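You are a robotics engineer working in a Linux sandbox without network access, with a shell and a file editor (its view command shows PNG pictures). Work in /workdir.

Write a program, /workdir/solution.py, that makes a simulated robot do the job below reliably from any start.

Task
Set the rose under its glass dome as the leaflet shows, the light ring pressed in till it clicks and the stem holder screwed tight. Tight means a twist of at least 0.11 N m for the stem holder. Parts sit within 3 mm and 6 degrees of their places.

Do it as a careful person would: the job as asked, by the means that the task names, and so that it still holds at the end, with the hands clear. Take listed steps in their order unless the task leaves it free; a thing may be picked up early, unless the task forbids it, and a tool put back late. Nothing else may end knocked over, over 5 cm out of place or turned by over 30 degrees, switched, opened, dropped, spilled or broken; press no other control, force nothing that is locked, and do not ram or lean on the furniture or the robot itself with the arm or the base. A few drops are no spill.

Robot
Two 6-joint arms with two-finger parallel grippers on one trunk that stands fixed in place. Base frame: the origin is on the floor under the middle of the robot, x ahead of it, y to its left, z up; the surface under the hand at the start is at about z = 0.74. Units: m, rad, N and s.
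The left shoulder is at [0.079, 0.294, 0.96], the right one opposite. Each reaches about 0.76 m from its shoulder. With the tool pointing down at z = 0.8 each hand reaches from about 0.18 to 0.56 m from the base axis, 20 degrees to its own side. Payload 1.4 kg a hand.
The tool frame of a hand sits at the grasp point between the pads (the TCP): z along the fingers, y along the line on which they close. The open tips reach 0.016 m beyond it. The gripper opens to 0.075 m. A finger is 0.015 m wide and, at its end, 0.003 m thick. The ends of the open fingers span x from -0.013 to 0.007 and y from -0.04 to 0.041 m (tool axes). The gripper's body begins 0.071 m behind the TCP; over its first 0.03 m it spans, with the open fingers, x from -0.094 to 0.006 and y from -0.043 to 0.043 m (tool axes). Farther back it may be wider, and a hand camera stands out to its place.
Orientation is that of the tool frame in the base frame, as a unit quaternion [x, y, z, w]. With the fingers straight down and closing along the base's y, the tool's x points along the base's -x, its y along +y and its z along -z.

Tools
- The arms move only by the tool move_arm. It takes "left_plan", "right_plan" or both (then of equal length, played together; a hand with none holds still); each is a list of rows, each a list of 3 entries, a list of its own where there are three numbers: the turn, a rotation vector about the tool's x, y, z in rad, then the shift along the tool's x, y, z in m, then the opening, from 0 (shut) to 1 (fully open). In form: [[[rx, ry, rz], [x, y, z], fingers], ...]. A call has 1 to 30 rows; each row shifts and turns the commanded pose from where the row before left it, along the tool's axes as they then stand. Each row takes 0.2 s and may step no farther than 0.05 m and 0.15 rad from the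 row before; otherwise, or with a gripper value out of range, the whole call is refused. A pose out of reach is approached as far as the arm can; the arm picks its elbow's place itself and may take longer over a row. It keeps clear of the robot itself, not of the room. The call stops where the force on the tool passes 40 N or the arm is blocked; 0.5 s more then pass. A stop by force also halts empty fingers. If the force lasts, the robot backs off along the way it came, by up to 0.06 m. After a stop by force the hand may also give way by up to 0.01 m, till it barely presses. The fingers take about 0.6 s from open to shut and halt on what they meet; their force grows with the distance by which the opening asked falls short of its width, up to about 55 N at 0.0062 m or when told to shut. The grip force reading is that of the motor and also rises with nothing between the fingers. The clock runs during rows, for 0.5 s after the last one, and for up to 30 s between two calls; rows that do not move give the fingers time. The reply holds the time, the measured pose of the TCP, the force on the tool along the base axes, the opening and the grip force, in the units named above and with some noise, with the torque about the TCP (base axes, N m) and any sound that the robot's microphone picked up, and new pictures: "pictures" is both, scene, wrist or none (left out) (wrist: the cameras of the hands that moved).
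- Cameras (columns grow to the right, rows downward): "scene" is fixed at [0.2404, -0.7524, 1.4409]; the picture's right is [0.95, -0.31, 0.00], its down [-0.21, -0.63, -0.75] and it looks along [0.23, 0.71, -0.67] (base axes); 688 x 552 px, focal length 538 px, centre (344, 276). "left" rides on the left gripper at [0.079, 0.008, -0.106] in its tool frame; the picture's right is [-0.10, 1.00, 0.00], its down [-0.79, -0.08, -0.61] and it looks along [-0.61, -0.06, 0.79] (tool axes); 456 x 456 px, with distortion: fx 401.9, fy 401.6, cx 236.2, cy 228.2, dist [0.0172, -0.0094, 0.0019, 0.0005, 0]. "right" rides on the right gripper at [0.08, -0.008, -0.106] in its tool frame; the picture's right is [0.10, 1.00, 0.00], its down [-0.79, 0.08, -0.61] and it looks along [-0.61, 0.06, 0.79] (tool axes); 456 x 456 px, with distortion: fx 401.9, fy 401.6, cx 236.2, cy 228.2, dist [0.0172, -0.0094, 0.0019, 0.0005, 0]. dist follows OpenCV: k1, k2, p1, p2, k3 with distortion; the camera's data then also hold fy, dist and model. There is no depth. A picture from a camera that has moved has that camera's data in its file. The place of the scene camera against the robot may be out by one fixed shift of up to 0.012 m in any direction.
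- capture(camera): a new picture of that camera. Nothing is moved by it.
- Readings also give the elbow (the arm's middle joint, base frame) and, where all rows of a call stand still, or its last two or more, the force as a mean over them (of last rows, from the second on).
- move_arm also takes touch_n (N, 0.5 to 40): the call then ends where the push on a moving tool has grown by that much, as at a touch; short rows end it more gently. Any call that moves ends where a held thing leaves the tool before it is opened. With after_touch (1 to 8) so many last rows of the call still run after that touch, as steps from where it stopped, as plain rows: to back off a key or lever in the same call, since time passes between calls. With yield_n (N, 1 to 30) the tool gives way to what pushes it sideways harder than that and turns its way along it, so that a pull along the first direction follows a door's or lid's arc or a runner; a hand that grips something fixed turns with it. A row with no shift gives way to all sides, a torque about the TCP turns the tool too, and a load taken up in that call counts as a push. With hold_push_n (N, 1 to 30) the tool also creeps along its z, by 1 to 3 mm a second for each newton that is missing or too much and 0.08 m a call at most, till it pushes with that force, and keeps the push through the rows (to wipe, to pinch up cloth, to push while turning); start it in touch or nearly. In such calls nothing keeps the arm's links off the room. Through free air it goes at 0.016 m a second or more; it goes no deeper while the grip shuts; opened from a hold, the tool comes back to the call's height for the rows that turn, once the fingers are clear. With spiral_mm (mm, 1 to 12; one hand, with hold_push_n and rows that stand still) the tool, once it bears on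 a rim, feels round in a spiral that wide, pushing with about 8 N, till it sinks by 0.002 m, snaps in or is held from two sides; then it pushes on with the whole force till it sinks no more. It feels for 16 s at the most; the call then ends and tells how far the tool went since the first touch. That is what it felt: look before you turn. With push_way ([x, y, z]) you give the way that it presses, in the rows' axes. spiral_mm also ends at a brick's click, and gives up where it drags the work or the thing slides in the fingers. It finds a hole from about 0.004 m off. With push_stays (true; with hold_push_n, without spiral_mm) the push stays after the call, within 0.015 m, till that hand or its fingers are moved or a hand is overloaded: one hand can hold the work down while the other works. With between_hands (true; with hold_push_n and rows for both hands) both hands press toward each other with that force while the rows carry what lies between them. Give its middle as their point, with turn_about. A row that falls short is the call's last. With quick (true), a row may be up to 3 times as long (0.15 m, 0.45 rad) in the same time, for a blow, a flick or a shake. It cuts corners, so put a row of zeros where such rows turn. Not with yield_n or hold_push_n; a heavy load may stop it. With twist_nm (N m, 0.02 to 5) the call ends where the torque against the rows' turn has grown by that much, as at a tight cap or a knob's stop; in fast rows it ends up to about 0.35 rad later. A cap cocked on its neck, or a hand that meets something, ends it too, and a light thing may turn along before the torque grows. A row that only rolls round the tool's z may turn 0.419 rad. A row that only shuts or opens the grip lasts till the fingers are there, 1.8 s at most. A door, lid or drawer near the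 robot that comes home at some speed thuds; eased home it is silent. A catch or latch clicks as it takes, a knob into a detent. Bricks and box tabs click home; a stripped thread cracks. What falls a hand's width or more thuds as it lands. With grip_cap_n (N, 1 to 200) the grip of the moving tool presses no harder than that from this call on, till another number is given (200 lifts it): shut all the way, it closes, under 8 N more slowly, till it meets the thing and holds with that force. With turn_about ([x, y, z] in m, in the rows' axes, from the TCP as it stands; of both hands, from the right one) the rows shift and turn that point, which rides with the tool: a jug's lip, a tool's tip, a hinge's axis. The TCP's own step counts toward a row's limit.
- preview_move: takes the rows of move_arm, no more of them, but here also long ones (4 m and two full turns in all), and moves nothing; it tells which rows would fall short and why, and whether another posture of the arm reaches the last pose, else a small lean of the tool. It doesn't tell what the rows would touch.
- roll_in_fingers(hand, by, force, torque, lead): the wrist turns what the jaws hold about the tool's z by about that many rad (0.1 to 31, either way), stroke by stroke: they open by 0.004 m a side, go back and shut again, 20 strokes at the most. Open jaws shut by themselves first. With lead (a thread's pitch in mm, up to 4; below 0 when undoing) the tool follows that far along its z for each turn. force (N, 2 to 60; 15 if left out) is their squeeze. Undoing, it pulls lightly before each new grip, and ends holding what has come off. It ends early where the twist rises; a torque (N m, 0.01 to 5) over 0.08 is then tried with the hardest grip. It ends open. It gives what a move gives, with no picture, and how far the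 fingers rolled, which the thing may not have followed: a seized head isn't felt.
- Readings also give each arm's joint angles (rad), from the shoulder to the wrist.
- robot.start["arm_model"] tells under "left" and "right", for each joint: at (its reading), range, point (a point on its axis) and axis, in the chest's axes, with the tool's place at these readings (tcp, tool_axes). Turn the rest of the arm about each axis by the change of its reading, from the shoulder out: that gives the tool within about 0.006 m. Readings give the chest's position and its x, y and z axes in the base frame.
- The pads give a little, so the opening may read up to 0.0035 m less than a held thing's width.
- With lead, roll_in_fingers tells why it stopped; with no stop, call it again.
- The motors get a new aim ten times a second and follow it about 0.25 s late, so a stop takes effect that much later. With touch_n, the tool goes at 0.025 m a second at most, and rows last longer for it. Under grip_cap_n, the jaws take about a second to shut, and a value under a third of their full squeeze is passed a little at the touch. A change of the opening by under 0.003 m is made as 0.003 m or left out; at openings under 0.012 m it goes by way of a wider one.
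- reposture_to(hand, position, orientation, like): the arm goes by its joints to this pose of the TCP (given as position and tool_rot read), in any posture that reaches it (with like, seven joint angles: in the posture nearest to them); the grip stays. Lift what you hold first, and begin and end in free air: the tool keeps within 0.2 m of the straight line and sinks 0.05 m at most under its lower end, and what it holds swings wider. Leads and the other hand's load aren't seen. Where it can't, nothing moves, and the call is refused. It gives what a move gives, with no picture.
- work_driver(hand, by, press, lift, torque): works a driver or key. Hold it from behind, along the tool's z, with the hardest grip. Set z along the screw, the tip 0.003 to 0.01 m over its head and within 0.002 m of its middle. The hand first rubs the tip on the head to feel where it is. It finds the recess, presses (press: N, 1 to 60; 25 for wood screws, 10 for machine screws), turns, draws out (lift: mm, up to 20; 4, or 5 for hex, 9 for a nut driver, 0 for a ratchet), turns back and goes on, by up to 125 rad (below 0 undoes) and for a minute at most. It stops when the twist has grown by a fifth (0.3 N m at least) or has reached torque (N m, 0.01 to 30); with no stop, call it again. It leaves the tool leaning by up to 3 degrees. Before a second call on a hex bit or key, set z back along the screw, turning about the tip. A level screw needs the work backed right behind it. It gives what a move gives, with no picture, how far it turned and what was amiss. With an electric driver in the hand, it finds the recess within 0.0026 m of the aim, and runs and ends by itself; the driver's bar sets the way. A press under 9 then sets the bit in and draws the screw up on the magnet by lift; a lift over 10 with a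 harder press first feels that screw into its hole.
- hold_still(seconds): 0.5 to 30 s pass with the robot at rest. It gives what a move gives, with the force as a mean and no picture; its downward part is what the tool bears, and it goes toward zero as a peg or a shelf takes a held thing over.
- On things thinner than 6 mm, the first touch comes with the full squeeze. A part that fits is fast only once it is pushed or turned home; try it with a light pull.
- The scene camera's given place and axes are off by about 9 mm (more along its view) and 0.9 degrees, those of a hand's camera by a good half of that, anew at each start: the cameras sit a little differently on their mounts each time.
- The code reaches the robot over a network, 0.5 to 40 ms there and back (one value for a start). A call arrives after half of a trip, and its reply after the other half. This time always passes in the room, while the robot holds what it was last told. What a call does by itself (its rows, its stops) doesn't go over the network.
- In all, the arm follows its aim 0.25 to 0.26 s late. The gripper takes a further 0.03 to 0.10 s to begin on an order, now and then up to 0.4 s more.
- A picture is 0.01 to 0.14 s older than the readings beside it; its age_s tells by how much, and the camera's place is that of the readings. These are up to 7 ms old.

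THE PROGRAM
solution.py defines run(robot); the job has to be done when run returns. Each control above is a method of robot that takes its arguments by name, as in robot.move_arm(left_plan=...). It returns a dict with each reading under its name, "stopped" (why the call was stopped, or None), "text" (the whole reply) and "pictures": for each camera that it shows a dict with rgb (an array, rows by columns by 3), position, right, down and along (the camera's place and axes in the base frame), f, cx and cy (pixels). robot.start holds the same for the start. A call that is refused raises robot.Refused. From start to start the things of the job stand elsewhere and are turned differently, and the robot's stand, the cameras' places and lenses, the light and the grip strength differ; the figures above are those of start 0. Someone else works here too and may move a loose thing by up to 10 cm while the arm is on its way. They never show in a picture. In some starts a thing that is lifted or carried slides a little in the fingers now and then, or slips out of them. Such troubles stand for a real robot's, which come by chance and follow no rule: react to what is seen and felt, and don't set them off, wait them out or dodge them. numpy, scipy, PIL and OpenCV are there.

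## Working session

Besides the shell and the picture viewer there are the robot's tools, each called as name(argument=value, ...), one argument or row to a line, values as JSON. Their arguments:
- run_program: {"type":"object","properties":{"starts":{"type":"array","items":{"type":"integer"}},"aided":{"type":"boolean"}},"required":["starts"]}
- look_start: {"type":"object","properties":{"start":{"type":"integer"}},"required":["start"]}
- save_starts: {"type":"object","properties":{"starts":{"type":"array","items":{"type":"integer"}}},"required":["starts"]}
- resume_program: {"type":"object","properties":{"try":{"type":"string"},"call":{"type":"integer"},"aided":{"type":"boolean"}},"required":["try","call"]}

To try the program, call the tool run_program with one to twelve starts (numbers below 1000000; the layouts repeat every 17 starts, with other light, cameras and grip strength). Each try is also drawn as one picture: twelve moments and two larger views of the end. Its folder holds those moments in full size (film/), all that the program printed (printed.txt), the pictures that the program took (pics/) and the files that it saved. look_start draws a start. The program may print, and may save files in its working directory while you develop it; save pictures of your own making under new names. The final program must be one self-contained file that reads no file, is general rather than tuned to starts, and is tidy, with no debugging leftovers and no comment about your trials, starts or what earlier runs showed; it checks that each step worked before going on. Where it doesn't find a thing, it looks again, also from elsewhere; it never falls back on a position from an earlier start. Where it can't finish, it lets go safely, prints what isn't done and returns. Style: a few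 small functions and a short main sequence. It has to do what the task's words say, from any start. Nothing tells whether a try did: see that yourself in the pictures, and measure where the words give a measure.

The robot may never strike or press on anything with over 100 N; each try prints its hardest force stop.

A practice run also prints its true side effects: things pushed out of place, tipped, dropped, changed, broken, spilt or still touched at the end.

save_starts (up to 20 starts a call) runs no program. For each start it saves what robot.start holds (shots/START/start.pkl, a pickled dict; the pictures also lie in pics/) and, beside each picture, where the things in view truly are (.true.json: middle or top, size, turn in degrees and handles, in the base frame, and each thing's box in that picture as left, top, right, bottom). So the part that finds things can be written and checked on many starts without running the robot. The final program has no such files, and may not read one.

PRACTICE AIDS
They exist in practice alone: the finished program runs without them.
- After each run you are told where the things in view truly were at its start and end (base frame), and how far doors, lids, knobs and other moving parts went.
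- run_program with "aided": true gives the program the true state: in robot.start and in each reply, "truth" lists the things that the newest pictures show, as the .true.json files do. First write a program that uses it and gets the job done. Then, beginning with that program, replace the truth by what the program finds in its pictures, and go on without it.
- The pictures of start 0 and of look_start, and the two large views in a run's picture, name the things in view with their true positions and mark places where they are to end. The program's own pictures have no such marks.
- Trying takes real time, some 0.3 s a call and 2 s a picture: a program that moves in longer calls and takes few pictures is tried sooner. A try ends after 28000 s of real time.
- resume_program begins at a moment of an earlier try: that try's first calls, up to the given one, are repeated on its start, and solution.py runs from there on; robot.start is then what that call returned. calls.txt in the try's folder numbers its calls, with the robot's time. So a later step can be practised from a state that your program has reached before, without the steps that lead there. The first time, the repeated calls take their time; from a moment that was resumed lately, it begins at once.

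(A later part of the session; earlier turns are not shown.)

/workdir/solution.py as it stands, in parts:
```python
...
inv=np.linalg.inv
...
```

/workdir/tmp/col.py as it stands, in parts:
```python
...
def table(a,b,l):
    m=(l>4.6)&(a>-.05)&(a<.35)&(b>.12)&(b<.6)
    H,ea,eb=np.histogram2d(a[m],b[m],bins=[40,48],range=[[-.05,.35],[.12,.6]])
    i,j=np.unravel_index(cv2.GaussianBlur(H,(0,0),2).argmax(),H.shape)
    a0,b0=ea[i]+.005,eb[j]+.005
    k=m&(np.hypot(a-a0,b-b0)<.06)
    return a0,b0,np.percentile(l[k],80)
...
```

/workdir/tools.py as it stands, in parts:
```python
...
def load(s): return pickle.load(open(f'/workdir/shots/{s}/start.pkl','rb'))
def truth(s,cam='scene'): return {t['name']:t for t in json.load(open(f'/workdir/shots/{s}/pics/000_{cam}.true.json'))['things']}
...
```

View /workdir/tmp/a.png

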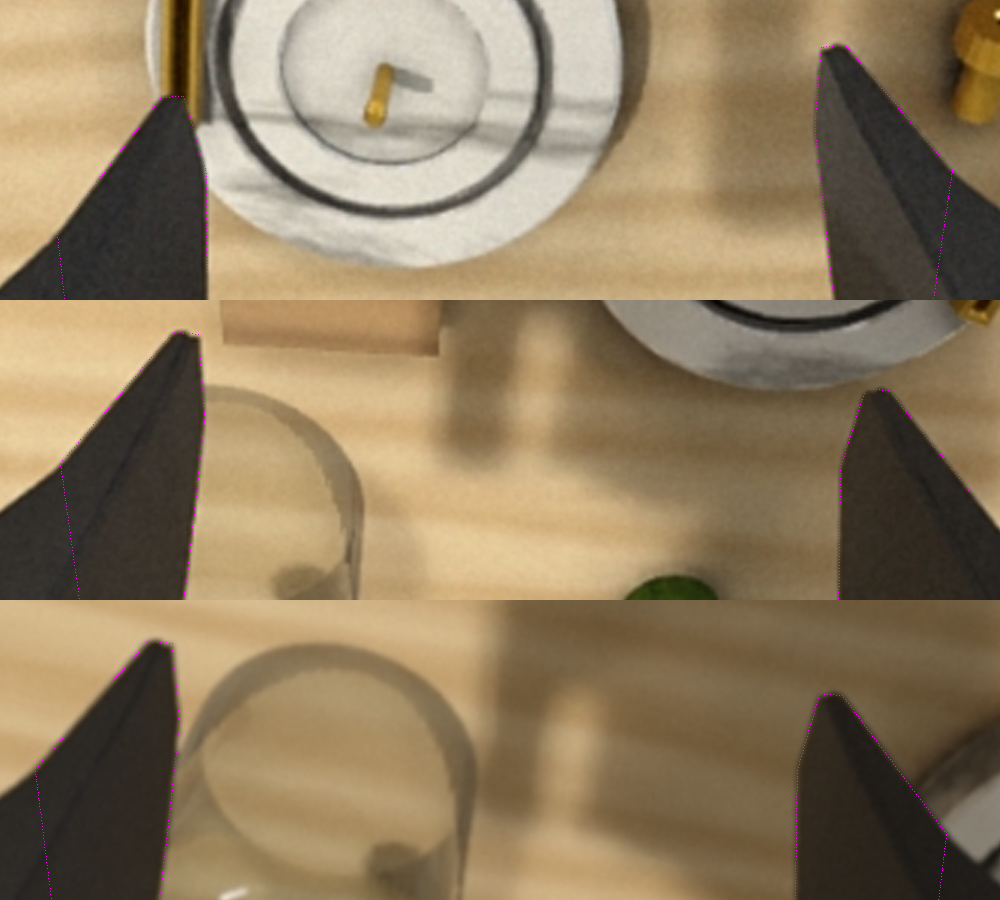

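```bash
cd /workdir
mkdir -p src; cat > src/a_geom.py <<'E'
"""Assemble the rose keepsake as its leaflet shows.

The hands first calibrate themselves on the plinth and map the table. Each part is then found
by fitting its outline in the hand cameras, picked up, lined up while both cameras watch, seated
and checked. Poses are 4x4 matrices in the base frame; lengths are in metres.
"""
import cv2
import numpy as np
from numpy import radians
from numpy.linalg import inv, norm
from scipy.optimize import least_squares
from scipy.spatial.transform import Rotation

TABLE = 0.74


class Trouble(Exception):
    """A step did not work out."""


# ---------------------------------------------------------------- geometry

def rx(a):
    c, s = np.cos(a), np.sin(a)
    return np.array([[1, 0, 0, 0], [0, c, -s, 0], [0, s, c, 0], [0, 0, 0, 1]])


def ry(a):
    c, s = np.cos(a), np.sin(a)
    return np.array([[c, 0, s, 0], [0, 1, 0, 0], [-s, 0, c, 0], [0, 0, 0, 1]])


def rz(a):
    c, s = np.cos(a), np.sin(a)
    return np.array([[c, -s, 0, 0], [s, c, 0, 0], [0, 0, 1, 0], [0, 0, 0, 1]])


def at(x=0.0, y=0.0, z=0.0):
    return np.array([[1, 0, 0, x], [0, 1, 0, y], [0, 0, 1, z], [0, 0, 0, 1.0]])


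def pose(rotation, position):
    T = at(*position)
    T[:3, :3] = rotation
    return T


def nudge(step):
    """The pose for a shift and a rotation vector."""
    return pose(cv2.Rodrigues(np.array(step[3:6], float))[0], step[:3])


def step_of(T):
    return np.r_[T[:3, 3], Rotation.from_matrix(T[:3, :3]).as_rotvec()]


def apply(T, points):
    return np.asarray(points) @ T[:3, :3].T + T[:3, 3]


def heading(vector):
    return np.arctan2(vector[1], vector[0])


def lean(T):
    """Angle between the z axis of a pose and the vertical."""
    return np.arccos(np.clip(T[2, 2], -1, 1))


def pointing(yaw, tilt):
    """A tool that points down, faces `yaw` and is tipped that way by `tilt`, camera underneath."""
    return rz(yaw) @ ry(np.pi - tilt)


def lathe(*profile, n=36):
    """Points of a round body, from (radius, height) pairs in mm."""
    a = np.arange(n) * 2 * np.pi / n
    return np.vstack([np.c_[r * np.cos(a), r * np.sin(a), np.full(n, z)] for r, z in profile]) / 1000


def block(xs, ys, zs):
    """Corners of a box, from its extents in mm."""
    return np.array([[x, y, z] for x in xs for y in ys for z in zs]) / 1000


# ---------------------------------------------------------------- arm kinematics

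LOWEST = np.array([-2.5, -1.536, -1.536, -3.1, -1.536, -2.059])
HIGHEST = np.array([2.5, 2.059, 1.483, -0.035, 1.536, 2.059])
UPPER_ARM, FOREARM, WRIST = 0.264, (0.245, 0, 0.06), 0.074
FLANGE = at(-0.044, 0, -0.1663) @ ry(np.pi)


def links(side, q):
    """Frames of the six joints and of the tool; side is 1 for the left arm, -1 for the right."""
    frames = [at(0.06, 0.3 * side, 0.96) @ rz(q[0])]
    for link in (at(0.02) @ ry(q[1]), at(z=UPPER_ARM) @ ry(q[2]), at(*FOREARM) @ ry(q[3]),
                 at(z=-WRIST) @ rx(q[4]), rz(q[5]), FLANGE):
        frames.append(frames[-1] @ link)
    return frames


def joints_for(side, T):
    """Joint angles that put the tool at T, or None where the arm is too short."""
    flange = T @ inv(FLANGE)
    centre = flange[:3, 3] - (0.06, 0.3 * side, 0.96)
    R = rz(-heading(centre)) @ flange
    pitch = np.arctan2(R[0, 2], R[2, 2])
    out = norm(centre[:2]) - 0.02 + WRIST * np.sin(pitch)
    up = centre[2] + WRIST * np.cos(pitch)
    forearm = norm(FOREARM)
    bend = (out ** 2 + up ** 2 - UPPER_ARM ** 2 - forearm ** 2) / (2 * UPPER_ARM * forearm)
    if abs(bend) > 1:
        return None
    shoulder = np.arctan2(out, up) - np.arctan2(forearm * np.sqrt(1 - bend ** 2), UPPER_ARM + forearm * bend)
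    elbow = np.arccos(bend) - np.arctan2(FOREARM[0], FOREARM[2])
    return np.array([heading(centre), shoulder, elbow, pitch - shoulder - elbow,
                     -np.arcsin(np.clip(R[1, 2], -1, 1)), np.arctan2(R[1, 0], R[1, 1])])


def joint_room(q):
    """How far the joints are from their limits and from a stretched elbow."""
    return -1.0 if q is None else min((q - LOWEST).min(), (HIGHEST - q).min(), q[2] + 1.05)


def sag(side, q):
    """How far elbow and wrist bend under the weight of the hand."""
    frames = links(side, q)
    weight = apply(frames[6], (-0.044, 0, -0.12))
    bent = np.zeros(6)
    for joint, axis, softness in ((2, 1, 0.035), (3, 1, 0.13), (4, 0, 0.13)):
        (ax, ay), (dx, dy) = frames[joint][:2, axis], weight[:2] - frames[joint][:2, 3]
        bent[joint] = softness * (ay * dx - ax * dy)
    return bent


E
cat > src/b_vision.py <<'E'
# ---------------------------------------------------------------- pictures

def tint(rgb):
    """Log red/green and log green/blue relative to the table's wood, and log brightness."""
    level = np.log(rgb + 8)
    return level[..., 0] - level[..., 1] - 0.14, level[..., 1] - level[..., 2] - 0.28, level[..., 1]


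def is_finger(a, b, l):
    return (l < 4.45) & (np.hypot(a + 0.07, b + 0.13) < 0.27)


# For each material: a score that is high on it, and the score at which it begins.
MATERIALS = {
    "brass": (lambda a, b, l: b + 2 * np.minimum(a, 0) - 2 * np.maximum(a - 0.35, 0), 0.36),
    "green": (lambda a, b, l: 0.15 * np.minimum(b, 0.8) - a, 0.22),
    "red": (lambda a, b, l: a - 0.5 * b, 0.4),
    "marble": (lambda a, b, l: -b - np.maximum(4.4 - l, 0), 0.1),
    "black": (lambda a, b, l: 5 - l, 0.5),
}


def sample(image, uv):
    uv = uv.astype(np.float32)
    return cv2.remap(image, uv[..., 0], uv[..., 1], cv2.INTER_LINEAR, borderMode=cv2.BORDER_REPLICATE)


class View:
    """One picture of a hand camera, with the joint readings at which it was taken."""

    def __init__(self, hand, picture):
        self.hand, self.q, self.width = hand, hand.q, hand.width
        self.focal = np.array([picture["f"], picture.get("fy", picture["f"])])
        self.centre = np.array([picture["cx"], picture["cy"]]) - 0.5
        self.lens = np.array(picture.get("dist", np.zeros(5)), float)
        self.rgb = cv2.GaussianBlur(picture["rgb"].astype(np.float32), (0, 0), 0.7)
        self.size = np.array(self.rgb.shape[1::-1])
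        self.place()

    def place(self):
        """Put the camera where the hand's present calibration has it."""
        self.pose = self.hand.camera(self.q)

    def pixels(self, points):
        """Pixels of points that are given in the camera's frame."""
        xy = points[..., :2] / np.maximum(points[..., 2:], 1e-3)
        x, y = xy[..., 0], xy[..., 1]
        r = np.minimum(x * x + y * y, 1.5)
        k1, k2, p1, p2 = self.lens[:4]
        skew = np.stack([2 * p1 * x * y + p2 * (r + 2 * x * x), p1 * (r + 2 * y * y) + 2 * p2 * x * y], -1)
        return (xy * (1 + k1 * r + k2 * r * r)[..., None] + skew) * self.focal + self.centre

    def project(self, points):
        return self.pixels(apply(inv(self.pose), points))

    def on_level(self, uv, z):
        """The point at height z that is seen at a pixel."""
        ray = self.pose[:3, :3] @ np.r_[(uv - self.centre) / self.focal, 1]
        return self.pose[:3, 3] + ray * (z - self.pose[2, 3]) / min(ray[2], -0.02)

    def inside(self, uv):
        return ((uv > 2) & (uv < self.size - 3)).all(-1)

    def shows(self, material):
        score, threshold = MATERIALS[material]
        return score(*tint(self.rgb)) > threshold


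# ---------------------------------------------------------------- fitting shapes to pictures

def outline(view, C, corners, gap):
    """Points along the outline of a convex piece at pose C in the camera, with their normals."""
    uv = view.pixels(apply(C, corners))
    first = cv2.convexHull(uv.astype(np.float32), returnPoints=False).ravel()
    second = np.roll(first, -1)
    edge = uv[second] - uv[first]
    length = norm(edge, axis=1) + 1e-9
    run = np.r_[0, np.cumsum(length)]
    along = np.arange(gap / 2, run[-1], max(gap, run[-1] / 200))
    k = np.searchsorted(run, along) - 1
    share = ((along - run[k]) / length[k])[:, None]
    points = corners[first[k]] * (1 - share) + corners[second[k]] * share
    return points, np.c_[edge[k, 1], -edge[k, 0]] / length[k, None]


def find_edges(view, uv, normal, material, reach):
    """Offsets along the normals at which the material ends, and which of them are sound."""
    score, threshold = MATERIALS[material]
    t = np.arange(-reach - 3, reach + 3.1, 0.5)
    profile = score(*tint(sample(view.rgb, uv[:, None] + normal[:, None] * t[:, None])))
    profile = np.clip(profile, threshold - 0.4, threshold + 0.4)
    fall = (profile[:, :-6] - profile[:, 6:]) * np.exp(-0.35 * (t[3:-3] / reach) ** 2)
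    rough = t[6:-6][fall[:, 3:-3].argmax(1)]
    across = uv[:, None] + normal[:, None] * (rough[:, None] + np.arange(-3, 3.1, 0.5))[..., None]
    colours = sample(view.rgb, across)
    inner, outer = colours[:, :2].mean(1), colours[:, -2:].mean(1)
    jump = (inner - outer)[:, None]
    cover = np.clip(((colours - outer[:, None]) * jump).sum(-1) / ((jump ** 2).sum(-1) + 1), 0, 1)
    within, beyond = score(*tint(inner)), score(*tint(outer))
    seen = view.inside(across).all(1) & ~is_finger(*tint(outer))
    sound = seen & (within > threshold) & (beyond < threshold) & (within - beyond > 0.1)
    if material == "marble":
        sound &= (tint(outer)[1] < 0.2) & (tint(outer)[2] > 4.4)
    return rough + cover.sum(1) / 2 - 3.25, sound


def find_lines(view, uv, normal, width, reach):
    """Offsets along the normals of a dark line on a pale ground, and which of them are sound."""
    def green(offsets):
        return sample(view.rgb, uv[:, None] + normal[:, None] * offsets[..., None])[..., 1] + 8

    t = np.tile(np.arange(-reach, reach + 0.1, 0.5), (len(uv), 1))
    side = width[:, None] + 1.5
    depth = np.minimum(green(t + side), green(t - side)) * 3 / (green(t) + green(t + side / 4) + green(t - side / 4))
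    rough = t[0][depth.argmax(1)]
    across = rough[:, None] + np.linspace(-1, 1, 25) * (side + 0.5)
    level = green(across)
    dip = np.clip(1 - level / np.linspace(level[:, 0], level[:, -1], 25).T, 0, 1)
    dip = np.clip(dip / (dip.max(1, keepdims=True) + 1e-6) - 0.3, 0, 0.4) + 1e-9
    yellow = tint(sample(view.rgb, uv[:, None] + normal[:, None] * across[..., None]))[1].max(1)
    sound = (depth.max(1) > 1.2) & (level[:, [0, -1]].min(1) > 83) & (yellow < 0.2)
    return (dip * across).sum(1) / dip.sum(1), sound & view.inside(uv + normal * rough[:, None])


def match_piece(view, C, material, corners, reach):
    """Outline points of one piece, their normals, where the picture has them, and which are sound."""
    points, normal = outline(view, C, corners, 2.5)
    uv = view.pixels(apply(C, points))
    if not len(uv):
        return points, normal, uv, np.zeros(0, bool)
    if material == "groove":
        width = np.abs(((view.pixels(apply(C, points * (1.06, 1.06, 1))) - uv) * normal).sum(1))
        offset, sound = find_lines(view, uv, normal, width, reach)
    else:
        offset, sound = find_edges(view, uv, normal, material, reach)
    return points, normal, uv + normal * offset[:, None], sound


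def match_shape(view, T, shape, reach):
    """Matches of all pieces of a shape, without those that lie within another piece of their colour."""
    C, found = inv(view.pose) @ T, []
    for material, corners in shape:
        points, normal, target, sound = match_piece(view, C, material, corners, reach)
        bare = np.ones(len(points), bool)
        for kind, other in shape:
            if kind == material and other is not corners:
                hull = cv2.convexHull(view.pixels(apply(C, other)).astype(np.float32))
                bare &= np.array([cv2.pointPolygonTest(hull, p, True) < -1.5
                                  for p in view.pixels(apply(C, points)).tolist()], bool)
        found.append((points[bare], normal[bare], target[bare], sound[bare]))
    return [np.concatenate(column) for column in zip(*found)]


class Fit:
    """The pose at which a shape best matches some views.

    `spread` is how far the true pose may be from the guess, in mm and degrees along the guess's axes.
    `share` is the part of the outline that the pictures confirm, `count` the number of such points.
    """

    def __init__(self, views, shape, guess, spread, reaches=(10, 6, 4, 3)):
        scale = np.r_[np.array(spread[:3]) / 1000, radians(spread[3:])]
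        x = np.zeros(6)
        for reach in reaches:
            matches = [match_shape(view, guess @ nudge(x), shape, reach) for view in views]
            for _ in range(3):
                miss, slope = self.linearise(views, matches, guess, x)
                weight = 0.5 / (1 + (miss / max(0.7, reach / 3)) ** 2)
                self.information = slope.T @ (slope * weight[:, None])
                x = x - np.linalg.solve(self.information + np.diag(scale ** -2.0),
                                        slope.T @ (weight * miss) + x / scale ** 2)
        self.pose = guess @ nudge(x)
        self.count = int((np.abs(miss) < 1.5).sum())
        self.share = self.count / max(1, sum(len(m[0]) for m in matches))

    @staticmethod
    def linearise(views, matches, guess, x):
        def misses(step):
            T = guess @ nudge(step)
            return np.concatenate([((view.project(apply(T, points[ok])) - target[ok]) * normal[ok]).sum(1)
                                   for view, (points, normal, target, ok) in zip(views, matches)])
        miss = misses(x)
        return miss, np.array([(misses(x + 1e-5 * e) - miss) / 1e-5 for e in np.eye(6)]).T


E
cat > src/c_hand.py <<'E'
# ---------------------------------------------------------------- hands

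STROKE = 0.075
CAMERA = {"left": nudge([0.0794, 0.0078, -0.1071, -0.4968, -0.5476, 1.6017]),
          "right": nudge([0.0798, -0.0078, -0.1061, -0.5338, -0.4839, 1.4167])}
FINGERTIP = np.array([[7, 0, 16], [7, 2.7, 16], [-3.9, 0, 16], [-16.4, 0, 2.1], [-30.3, 0, -19.3],
                      [7, 7.4, -10.1], [7, 0, -30]]) / 1000
STICTION = radians([0.12, 0.2, 0.2, 0.42, 0.45, 0.4])


class Hand:
    """One arm. `trim` holds its joint offsets, the shift of its base and that of its camera."""

    def __init__(self, robot, name):
        self.robot, self.name, self.side = robot, name, 1 if name == "left" else -1
        self.trim, self.opening, self.sounds = np.zeros(15), 1.0, ""
        self.note(robot.start)
        self.aim = self.q.copy()

    def note(self, reply):
        self.reply = reply
        turn = Rotation.from_quat(reply[self.name + "_tool_rot"]).as_matrix()
        self.q = joints_for(self.side, pose(turn, reply[self.name + "_position"]))
        self.width = reply[self.name + "_gripper_width"]
        self.force = np.array(reply[self.name + "_contact_force"])

    def frames(self, q, trim=None):
        """Where the joints and the tool truly are at the readings q."""
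        trim = self.trim if trim is None else trim
        return at(*trim[6:9]) @ np.array(links(self.side, q + trim[:6] + sag(self.side, q)))

    def camera(self, q, trim=None):
        trim = self.trim if trim is None else trim
        return self.frames(q, trim)[6] @ CAMERA[self.name] @ nudge(trim[9:])

    @property
    def tool(self):
        return self.frames(self.q)[6]

    def solve(self, T, room=0.02):
        """The readings at which the tool truly is at T, or None where that is out of reach."""
        true = joints_for(self.side, at(*-self.trim[6:9]) @ T)
        if joint_room(true) < room:
            return None
        q = true - self.trim[:6]
        q = q - sag(self.side, q)
        return q if joint_room(q) >= room else None

    def rows_to(self, q, pace):
        """Rows that take the aim straight through joint space to q."""
        start, end = links(self.side, self.aim)[6], links(self.side, q)[6]
        count = int(np.ceil(max(np.abs(q - self.aim).sum() / 0.14, norm((end - start)[:3, 3]) / pace, 1)))
        while True:
            poses = [links(self.side, p)[6] for p in np.linspace(self.aim, q, count + 1)]
            steps = [step_of(inv(a) @ b) for a, b in zip(poses, poses[1:])]
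            if max(norm(step[:3]) for step in steps) <= pace * 1.2:
                self.aim = q
                return [[step[3:].tolist(), step[:3].tolist(), self.opening] for step in steps]
            count += 1

    def play(self, rows, rest=2, **options):
        rows = rows + [[[0, 0, 0], [0, 0, 0], self.opening]] * rest
        for first in range(0, len(rows), 30):
            self.note(self.robot.move_arm(**{self.name + "_plan": rows[first:first + 30]}, **options))
            if self.reply["stopped"]:
                self.aim = self.q.copy()
                return False
        return True

    def follow(self, path, pace=0.035, rest=2):
        """Run through a list of joint readings."""
        if not self.play([row for q in path for row in self.rows_to(q, pace)], rest):
            raise Trouble(f"the {self.name} arm was stopped: {self.reply['stopped']}")

    def line(self, start, end):
        """Joint readings along the straight way between two poses, or None."""
        step = step_of(inv(start) @ end)
        count = int(max(norm(step[:3]) / 0.015, norm(step[3:]) / 0.1)) + 1
        path = [self.solve(start @ nudge(step * k / count)) for k in range(1, count + 1)]
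        return None if any(q is None for q in path) else path

    def settle(self, T, within=0.0005, tries=5):
        """Work off what friction in the joints leaves of the way to T."""
        goal = self.solve(T, 0)
        if goal is None:
            raise Trouble(f"out of the {self.name} arm's reach")
        for _ in range(tries):
            miss = step_of(inv(self.tool) @ T)
            if norm(miss[:3]) < within and norm(miss[3:]) < within * 12:
                return
            off, lead = goal - self.q, self.aim - self.q
            slack = np.sign(off) * np.maximum(STICTION - np.sign(off) * lead, 0)
            self.follow([self.aim + (off + slack) * (np.abs(off) > 0.0005)], rest=1)

    def slide(self, T, pace=0.02, within=0.0005):
        """Go straight to T."""
        path = self.line(self.tool, T)
        if path is None:
            raise Trouble(f"out of the {self.name} arm's reach")
        behind = [self.q] + path
        self.follow([q + STICTION * np.tanh((q - p) / 0.001) for p, q in zip(behind, path)], pace)
        self.settle(T, within)

    def open(self, width):
        self.opening = float(np.clip(width / STROKE, 0, 1))
        self.play([], 4)

    def shut(self, force):
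        self.opening = 0.0
        self.play([], 8, grip_cap_n=force)

    def look(self):
        return View(self, self.robot.capture(camera=self.name)["pictures"][self.name])


E
cat > src/d_shapes.py <<'E'
# ---------------------------------------------------------------- the parts

PLINTH = [("marble", lathe((68, 4), (68, 26), (66.8, 27.3), n=72)),
          ("groove", lathe((46.65, 26.8), n=72)),
          ("brass", block((-23.3, 23.3), (-60.4, -51.7), (27.3, 35.7))),
          ("brass", lathe((2.6, 30), (2.6, 52.5), (1.6, 53.5), n=16))]


E
cat > src/e_calib.py <<'E'
# ---------------------------------------------------------------- calibration

TRIM_SPREAD = np.r_[radians([1, 1, 1, 4, 3, 2]), 0.02, 0.02, 0.015, 0.003, 0.003, 0.005, radians([0.3] * 3)]


def evidence(fit, floor):
    """Weights for a miss of a fitted pose, allowing for a floor of error in mm and degrees."""
    floor = np.repeat([floor[0] / 1000, radians(floor[1])], 3)
    return np.linalg.cholesky(inv(inv(fit.information + np.eye(6)) + np.diag(floor ** 2))).T


def finger_sight(view):
    """The tool's pose in the camera, from the outline of the two fingertips."""
    tip = FINGERTIP + (0, view.width / 2, 0)
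    shape = [("black", tip), ("black", tip * (1, -1, 1))]
    fit = Fit([view], shape, view.hand.frames(view.q)[6], (5, 5, 5, 0.4, 0.4, 0.4), (22, 14, 8, 5, 3, 3))
    return (inv(view.pose) @ fit.pose, evidence(fit, (0.3, 0.1))) if fit.count > 50 else None


def top_view(view, centre, half, z, cell=0.002):
    """Pixels and places of a square patch of the level z."""
    axis = np.arange(-half, half, cell)
    grid = np.stack(np.meshgrid(centre[0] + axis, centre[1] + axis, [z], indexing="ij"), -1)[:, :, 0]
    return view.project(grid), grid


def plinth_sight(view, near, half):
    """Search a view for the plinth round a place; its fit, or None."""
    uv, grid = top_view(view, near, half, TABLE + 0.027, 0.003)
    a, b, l = tint(sample(view.rgb, uv))
    vote = np.where(b < -0.1, 1.0, -1.0) * (l > 4.5) * view.inside(uv)
    radius = np.hypot(*np.meshgrid(*[np.arange(-0.084, 0.085, 0.003)] * 2))
    score = cv2.filter2D(vote, -1, (radius < 0.066) - 3.0 * ((radius > 0.072) & (radius < 0.084)))
    centre = grid.reshape(-1, 3)[score.argmax()]
    if score.max() < 900:
        return None
    uv, grid = top_view(view, centre, 0.08, TABLE + 0.032)
    around = (grid - centre)[sample(view.shows("brass").astype(np.float32), uv) > 0.5][:, :2]
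    around = around[np.abs(norm(around, axis=1) - 0.06) < 0.016]
    if len(around) < 30:
        return None
    guess = at(*centre[:2], TABLE) @ rz(heading(np.median(around, axis=0)) + np.pi / 2)
    fit = Fit([view], PLINTH, guess, (20, 20, 20, 5, 5, 15), (14, 10, 6, 4, 3, 3))
    return fit if fit.share > 0.5 else None


class Calibration:
    """Works out both hands' trims from sightings of the plinth and of the fingertips."""

    def __init__(self, hands):
        self.hands, self.sightings, self.fingers, self.places = hands, [], [], []
        self.start = [hand.q for hand in hands]

    @property
    def plinth(self):
        x, y, yaw = self.places[-1]
        return at(x, y, TABLE) @ rz(yaw)

    def plinth_moved(self, T):
        self.places.append([T[0, 3], T[1, 3], heading(T[:, 0])])

    def add_plinth(self, view, fit):
        self.sightings.append((view.hand, view.q, len(self.places) - 1, inv(view.pose) @ fit.pose,
                               evidence(fit, (0.6, 0.2))))

    def add_fingers(self, view):
        sight = finger_sight(view)
        if sight:
            self.fingers.append((view.hand, *sight))

    def misses(self, x):
        trims = dict(zip(self.hands, x[:30].reshape(2, 15)))
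        places = [at(px, py, TABLE) @ rz(yaw) for px, py, yaw in x[30:].reshape(-1, 3)]
        out = [weight @ step_of(inv(hand.camera(q, trims[hand]) @ C) @ places[k])
               for hand, q, k, C, weight in self.sightings]
        out += [weight @ step_of(inv(CAMERA[hand.name] @ nudge(trims[hand][9:]) @ C))
                for hand, C, weight in self.fingers]
        for hand, q in zip(self.hands, self.start):
            drift = hand.frames(q, trims[hand])[6] - links(hand.side, q)[6]
            out += [trims[hand] / TRIM_SPREAD, drift[:3, 3] / 0.006]
        return np.concatenate(out + [x[30:] - np.ravel(self.places)])

    def solve(self):
        x = np.concatenate([hand.trim for hand in self.hands] + self.places)
        x = least_squares(self.misses, x, loss="soft_l1", f_scale=2, x_scale=0.01, ftol=1e-3, max_nfev=12).x
        for hand, trim in zip(self.hands, x[:30].reshape(2, 15)):
            hand.trim = trim
        self.places = x[30:].reshape(-1, 3).tolist()


E
cat > tmp/t1.py <<'E'
import sys,glob,pickle,time; sys.path.insert(0,'/workdir')
exec(''.join(open(f).read() for f in sorted(glob.glob('/workdir/src/[a-e]_*.py'))))
from tools import load,truth
class R: pass
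for run,s,hi in [('004_start6',6,0),('004_start1',1,1)]:
  for sub in [range(40),range(8),range(8,16),range(16,24)]:
    r=R(); r.start=load(s); hands=[Hand(r,'left'),Hand(r,'right')]; h=hands[hi]; cal=Calibration(hands); t0=time.time(); sh=[]
    for k in sub:
        o=pickle.load(open(f'/workdir/runs/{run}/c{k:02d}.pkl','rb')); h.note(o['arm']); v=View(h,o['pictures'][h.name])
        f=plinth_sight(v,(.45,0),.4); 
        if k%8<3 and k<24: cal.add_fingers(v)
        sh.append(round(f.share,2) if f else 0)
        if f:
            if not cal.places: cal.plinth_moved(f.pose)
            cal.add_plinth(v,f)
    t1=time.time(); cal.solve()
    if len(sub)==40: print(sh); allS=cal.sightings
    e=np.array([step_of(inv(cal.plinth)@h.camera(q)@C) for _,q,k,C,w in allS])
    print(len(cal.sightings),len(cal.fingers),'%.1f %.1f'%(t1-t0,time.time()-t1),'rms',(np.sqrt((e**2).mean(0))*[1e3,1e3,1e3,57,57,57]).round(2),np.degrees(h.trim[:6]).round(2),(h.trim[6:12]*1e3).round(1),np.degrees(h.trim[12:]).round(2),np.round(cal.places[0],4))
  print(truth(s)['marble plinth'])
E
python3 tmp/t1.py
```

```text
[0.74, 0.73, 0.68, 0.68, 0.84, 0.69, 0.85, 0.69, 0.65, 0.89, 0.76, 0.66, 0.79, 0.67, 0.56, 0, 0.74, 0.64, 0.76, 0.63, 0.73, 0.65, 0.62, 0.72, 0.72, 0.73, 0.77, 0.74, 0.83, 0.73, 0.83, 0.77, 0.66, 0.77, 0.74, 0.7, 0.82, 0.63, 0.69, 0.62]
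39 9 1.9 1.9 rms [1.5  0.9  1.34 0.48 0.43 0.59] [ 0.09  0.65  1.71  2.17 -0.68 -0.2 ] [14.7 -7.7 11.4  1.3  1.1  0.9] [-0.07 -0.16 -0.15] [ 0.3838  0.1913 -0.2661]
8 3 0.4 0.5 rms [2.01 0.86 1.41 0.68 0.37 0.64] [ 0.07  0.86  1.7   2.02 -0.62 -0.16] [14.4 -7.  12.3  1.2 -0.3  0.6] [-0.39 -0.21 -0.09] [ 0.3847  0.1916 -0.2655]
7 3 0.4 0.5 rms [3.16 5.98 4.02 0.99 2.24 0.69] [-0.1   0.38  0.61  0.72 -0.19  0.01] [ 4.2 -5.7  4.5  1.   2.8  1.7] [ 0.27 -0.08 -0.2 ] [ 0.3914  0.1904 -0.2763]
8 3 0.4 0.5 rms [0.83 0.98 0.9  0.44 0.29 0.55] [ 0.01 -0.29  0.8   3.8  -0.65 -1.16] [20.  -2.9  2.4  0.6  1.3  0.8] [ 0.03  0.05 -0.3 ] [ 0.3883  0.1961 -0.2838]
{'name': 'marble plinth', 'centre': [0.39, 0.2, 0.767], 'size': [0.136, 0.136, 0.054], 'yaw': -16.0, 'tilt': 0, 'foot_top_z': [0.74, 0.793], 'box': [258, 243, 315, 290]}
[0.54, 0.82, 0.6, 0.73, 0.72, 0.69, 0.64, 0.62, 0.6, 0.61, 0.63, 0.73, 0.7, 0.75, 0.57, 0.59, 0.63, 0.54, 0.76, 0.74, 0.57, 0.71, 0.68, 0.71, 0.71, 0.59, 0.77, 0.58, 0.57, 0.65, 0.75, 0.67, 0.8, 0.6, 0.63, 0.64, 0.56, 0.71, 0.69, 0.59]
40 9 2.0 2.2 rms [0.76 0.77 0.85 0.48 0.29 0.36] [-0.07  0.26 -0.27 -0.67  2.23 -0.31] [-0.1 -6.1  3.5 -2.2  1.5  6.4] [-0.47 -0.12 -0.  ] [ 0.3683 -0.1156  2.8841]
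8 3 0.4 0.5 rms [0.86 0.79 1.15 0.44 0.26 0.36] [-0.07  0.31 -0.61 -0.44  2.2  -0.08] [-0.1 -5.7  3.4 -2.   1.8  6.4] [-0.34 -0.22 -0.01] [ 0.369  -0.115   2.8899]
8 3 0.4 0.6 rms [1.14 0.82 1.55 0.36 0.3  0.36] [-0.06  0.08  0.07 -0.71  1.99 -0.19] [ 1.  -5.   3.5 -2.4  1.8  6.4] [-0.31 -0.03 -0.  ] [ 0.3687 -0.1163  2.8875]
8 3 0.5 0.5 rms [2.05 3.78 3.51 0.93 0.3  0.42] [-0.03 -0.18 -0.22 -0.15  0.94 -0.02] [-0.7 -0.5  1.4 -2.5  3.4  6.3] [ 0.41 -0.04  0.04] [ 0.3678 -0.1142  2.8938]
{'name': 'marble plinth', 'centre': [0.369, -0.117, 0.767], 'size': [0.136, 0.136, 0.054], 'yaw': 165.0, 'tilt': 0, 'foot_top_z': [0.74, 0.793], 'box': [268, 271, 347, 336]}
```

```bash
cd /workdir && ls && wc -l src/* && cat src/a_geom.py
```

```text
dev
kin0.py
pics
runs
shots
solution.py
src
start0
tmp
tools.py
  136 src/a_geom.py
  185 src/b_vision.py
  115 src/c_hand.py
    8 src/d_shapes.py
   90 src/e_calib.py
  534 total
"""Assemble the rose keepsake as its leaflet shows.

The hands first calibrate themselves on the plinth and map the table. Each part is then found
by fitting its outline in the hand cameras, picked up, lined up while both cameras watch, seated
and checked. Poses are 4x4 matrices in the base frame; lengths are in metres.
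"""
import cv2
import numpy as np
from numpy import radians
from numpy.linalg import inv, norm
from scipy.optimize import least_squares
from scipy.spatial.transform import Rotation

TABLE = 0.74


class Trouble(Exception):
    """A step did not work out."""


# ---------------------------------------------------------------- geometry

def rx(a):
    c, s = np.cos(a), np.sin(a)
    return np.array([[1, 0, 0, 0], [0, c, -s, 0], [0, s, c, 0], [0, 0, 0, 1]])


def ry(a):
    c, s = np.cos(a), np.sin(a)
    return np.array([[c, 0, s, 0], [0, 1, 0, 0], [-s, 0, c, 0], [0, 0, 0, 1]])


def rz(a):
    c, s = np.cos(a), np.sin(a)
    return np.array([[c, -s, 0, 0], [s, c, 0, 0], [0, 0, 1, 0], [0, 0, 0, 1]])


def at(x=0.0, y=0.0, z=0.0):
    return np.array([[1, 0, 0, x], [0, 1, 0, y], [0, 0, 1, z], [0, 0, 0, 1.0]])


def pose(rotation, position):
    T = at(*position)
    T[:3, :3] = rotation
    return T


def nudge(step):
    """The pose for a shift and a rotation vector."""
    return pose(cv2.Rodrigues(np.array(step[3:6], float))[0], step[:3])


def step_of(T):
    return np.r_[T[:3, 3], Rotation.from_matrix(T[:3, :3]).as_rotvec()]


def apply(T, points):
    return np.asarray(points) @ T[:3, :3].T + T[:3, 3]


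def heading(vector):
    return np.arctan2(vector[1], vector[0])


def lean(T):
    """Angle between the z axis of a pose and the vertical."""
    return np.arccos(np.clip(T[2, 2], -1, 1))


def pointing(yaw, tilt):
    """A tool that points down, faces `yaw` and is tipped that way by `tilt`, camera underneath."""
    return rz(yaw) @ ry(np.pi - tilt)


def lathe(*profile, n=36):
    """Points of a round body, from (radius, height) pairs in mm."""
    a = np.arange(n) * 2 * np.pi / n
    return np.vstack([np.c_[r * np.cos(a), r * np.sin(a), np.full(n, z)] for r, z in profile]) / 1000


def block(xs, ys, zs):
    """Corners of a box, from its extents in mm."""
    return np.array([[x, y, z] for x in xs for y in ys for z in zs]) / 1000


# ---------------------------------------------------------------- arm kinematics

LOWEST = np.array([-2.5, -1.536, -1.536, -3.1, -1.536, -2.059])
HIGHEST = np.array([2.5, 2.059, 1.483, -0.035, 1.536, 2.059])
UPPER_ARM, FOREARM, WRIST = 0.264, (0.245, 0, 0.06), 0.074
FLANGE = at(-0.044, 0, -0.1663) @ ry(np.pi)


def links(side, q):
    """Frames of the six joints and of the tool; side is 1 for the left arm, -1 for the right."""
    frames = [at(0.06, 0.3 * side, 0.96) @ rz(q[0])]
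    for link in (at(0.02) @ ry(q[1]), at(z=UPPER_ARM) @ ry(q[2]), at(*FOREARM) @ ry(q[3]),
                 at(z=-WRIST) @ rx(q[4]), rz(q[5]), FLANGE):
        frames.append(frames[-1] @ link)
    return frames


def joints_for(side, T):
    """Joint angles that put the tool at T, or None where the arm is too short."""
    flange = T @ inv(FLANGE)
    centre = flange[:3, 3] - (0.06, 0.3 * side, 0.96)
    R = rz(-heading(centre)) @ flange
    pitch = np.arctan2(R[0, 2], R[2, 2])
    out = norm(centre[:2]) - 0.02 + WRIST * np.sin(pitch)
    up = centre[2] + WRIST * np.cos(pitch)
    forearm = norm(FOREARM)
    bend = (out ** 2 + up ** 2 - UPPER_ARM ** 2 - forearm ** 2) / (2 * UPPER_ARM * forearm)
    if abs(bend) > 1:
        return None
    shoulder = np.arctan2(out, up) - np.arctan2(forearm * np.sqrt(1 - bend ** 2), UPPER_ARM + forearm * bend)
    elbow = np.arccos(bend) - np.arctan2(FOREARM[0], FOREARM[2])
    return np.array([heading(centre), shoulder, elbow, pitch - shoulder - elbow,
                     -np.arcsin(np.clip(R[1, 2], -1, 1)), np.arctan2(R[1, 0], R[1, 1])])


def joint_room(q):
    """How far the joints are from their limits and from a stretched elbow."""
    return -1.0 if q is None else min((q - LOWEST).min(), (HIGHEST - q).min(), q[2] + 1.05)


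def sag(side, q):
    """How far elbow and wrist bend under the weight of the hand."""
    frames = links(side, q)
    weight = apply(frames[6], (-0.044, 0, -0.12))
    bent = np.zeros(6)
    for joint, axis, softness in ((2, 1, 0.035), (3, 1, 0.13), (4, 0, 0.13)):
        (ax, ay), (dx, dy) = frames[joint][:2, axis], weight[:2] - frames[joint][:2, 3]
        bent[joint] = softness * (ay * dx - ax * dy)
    return bent
```

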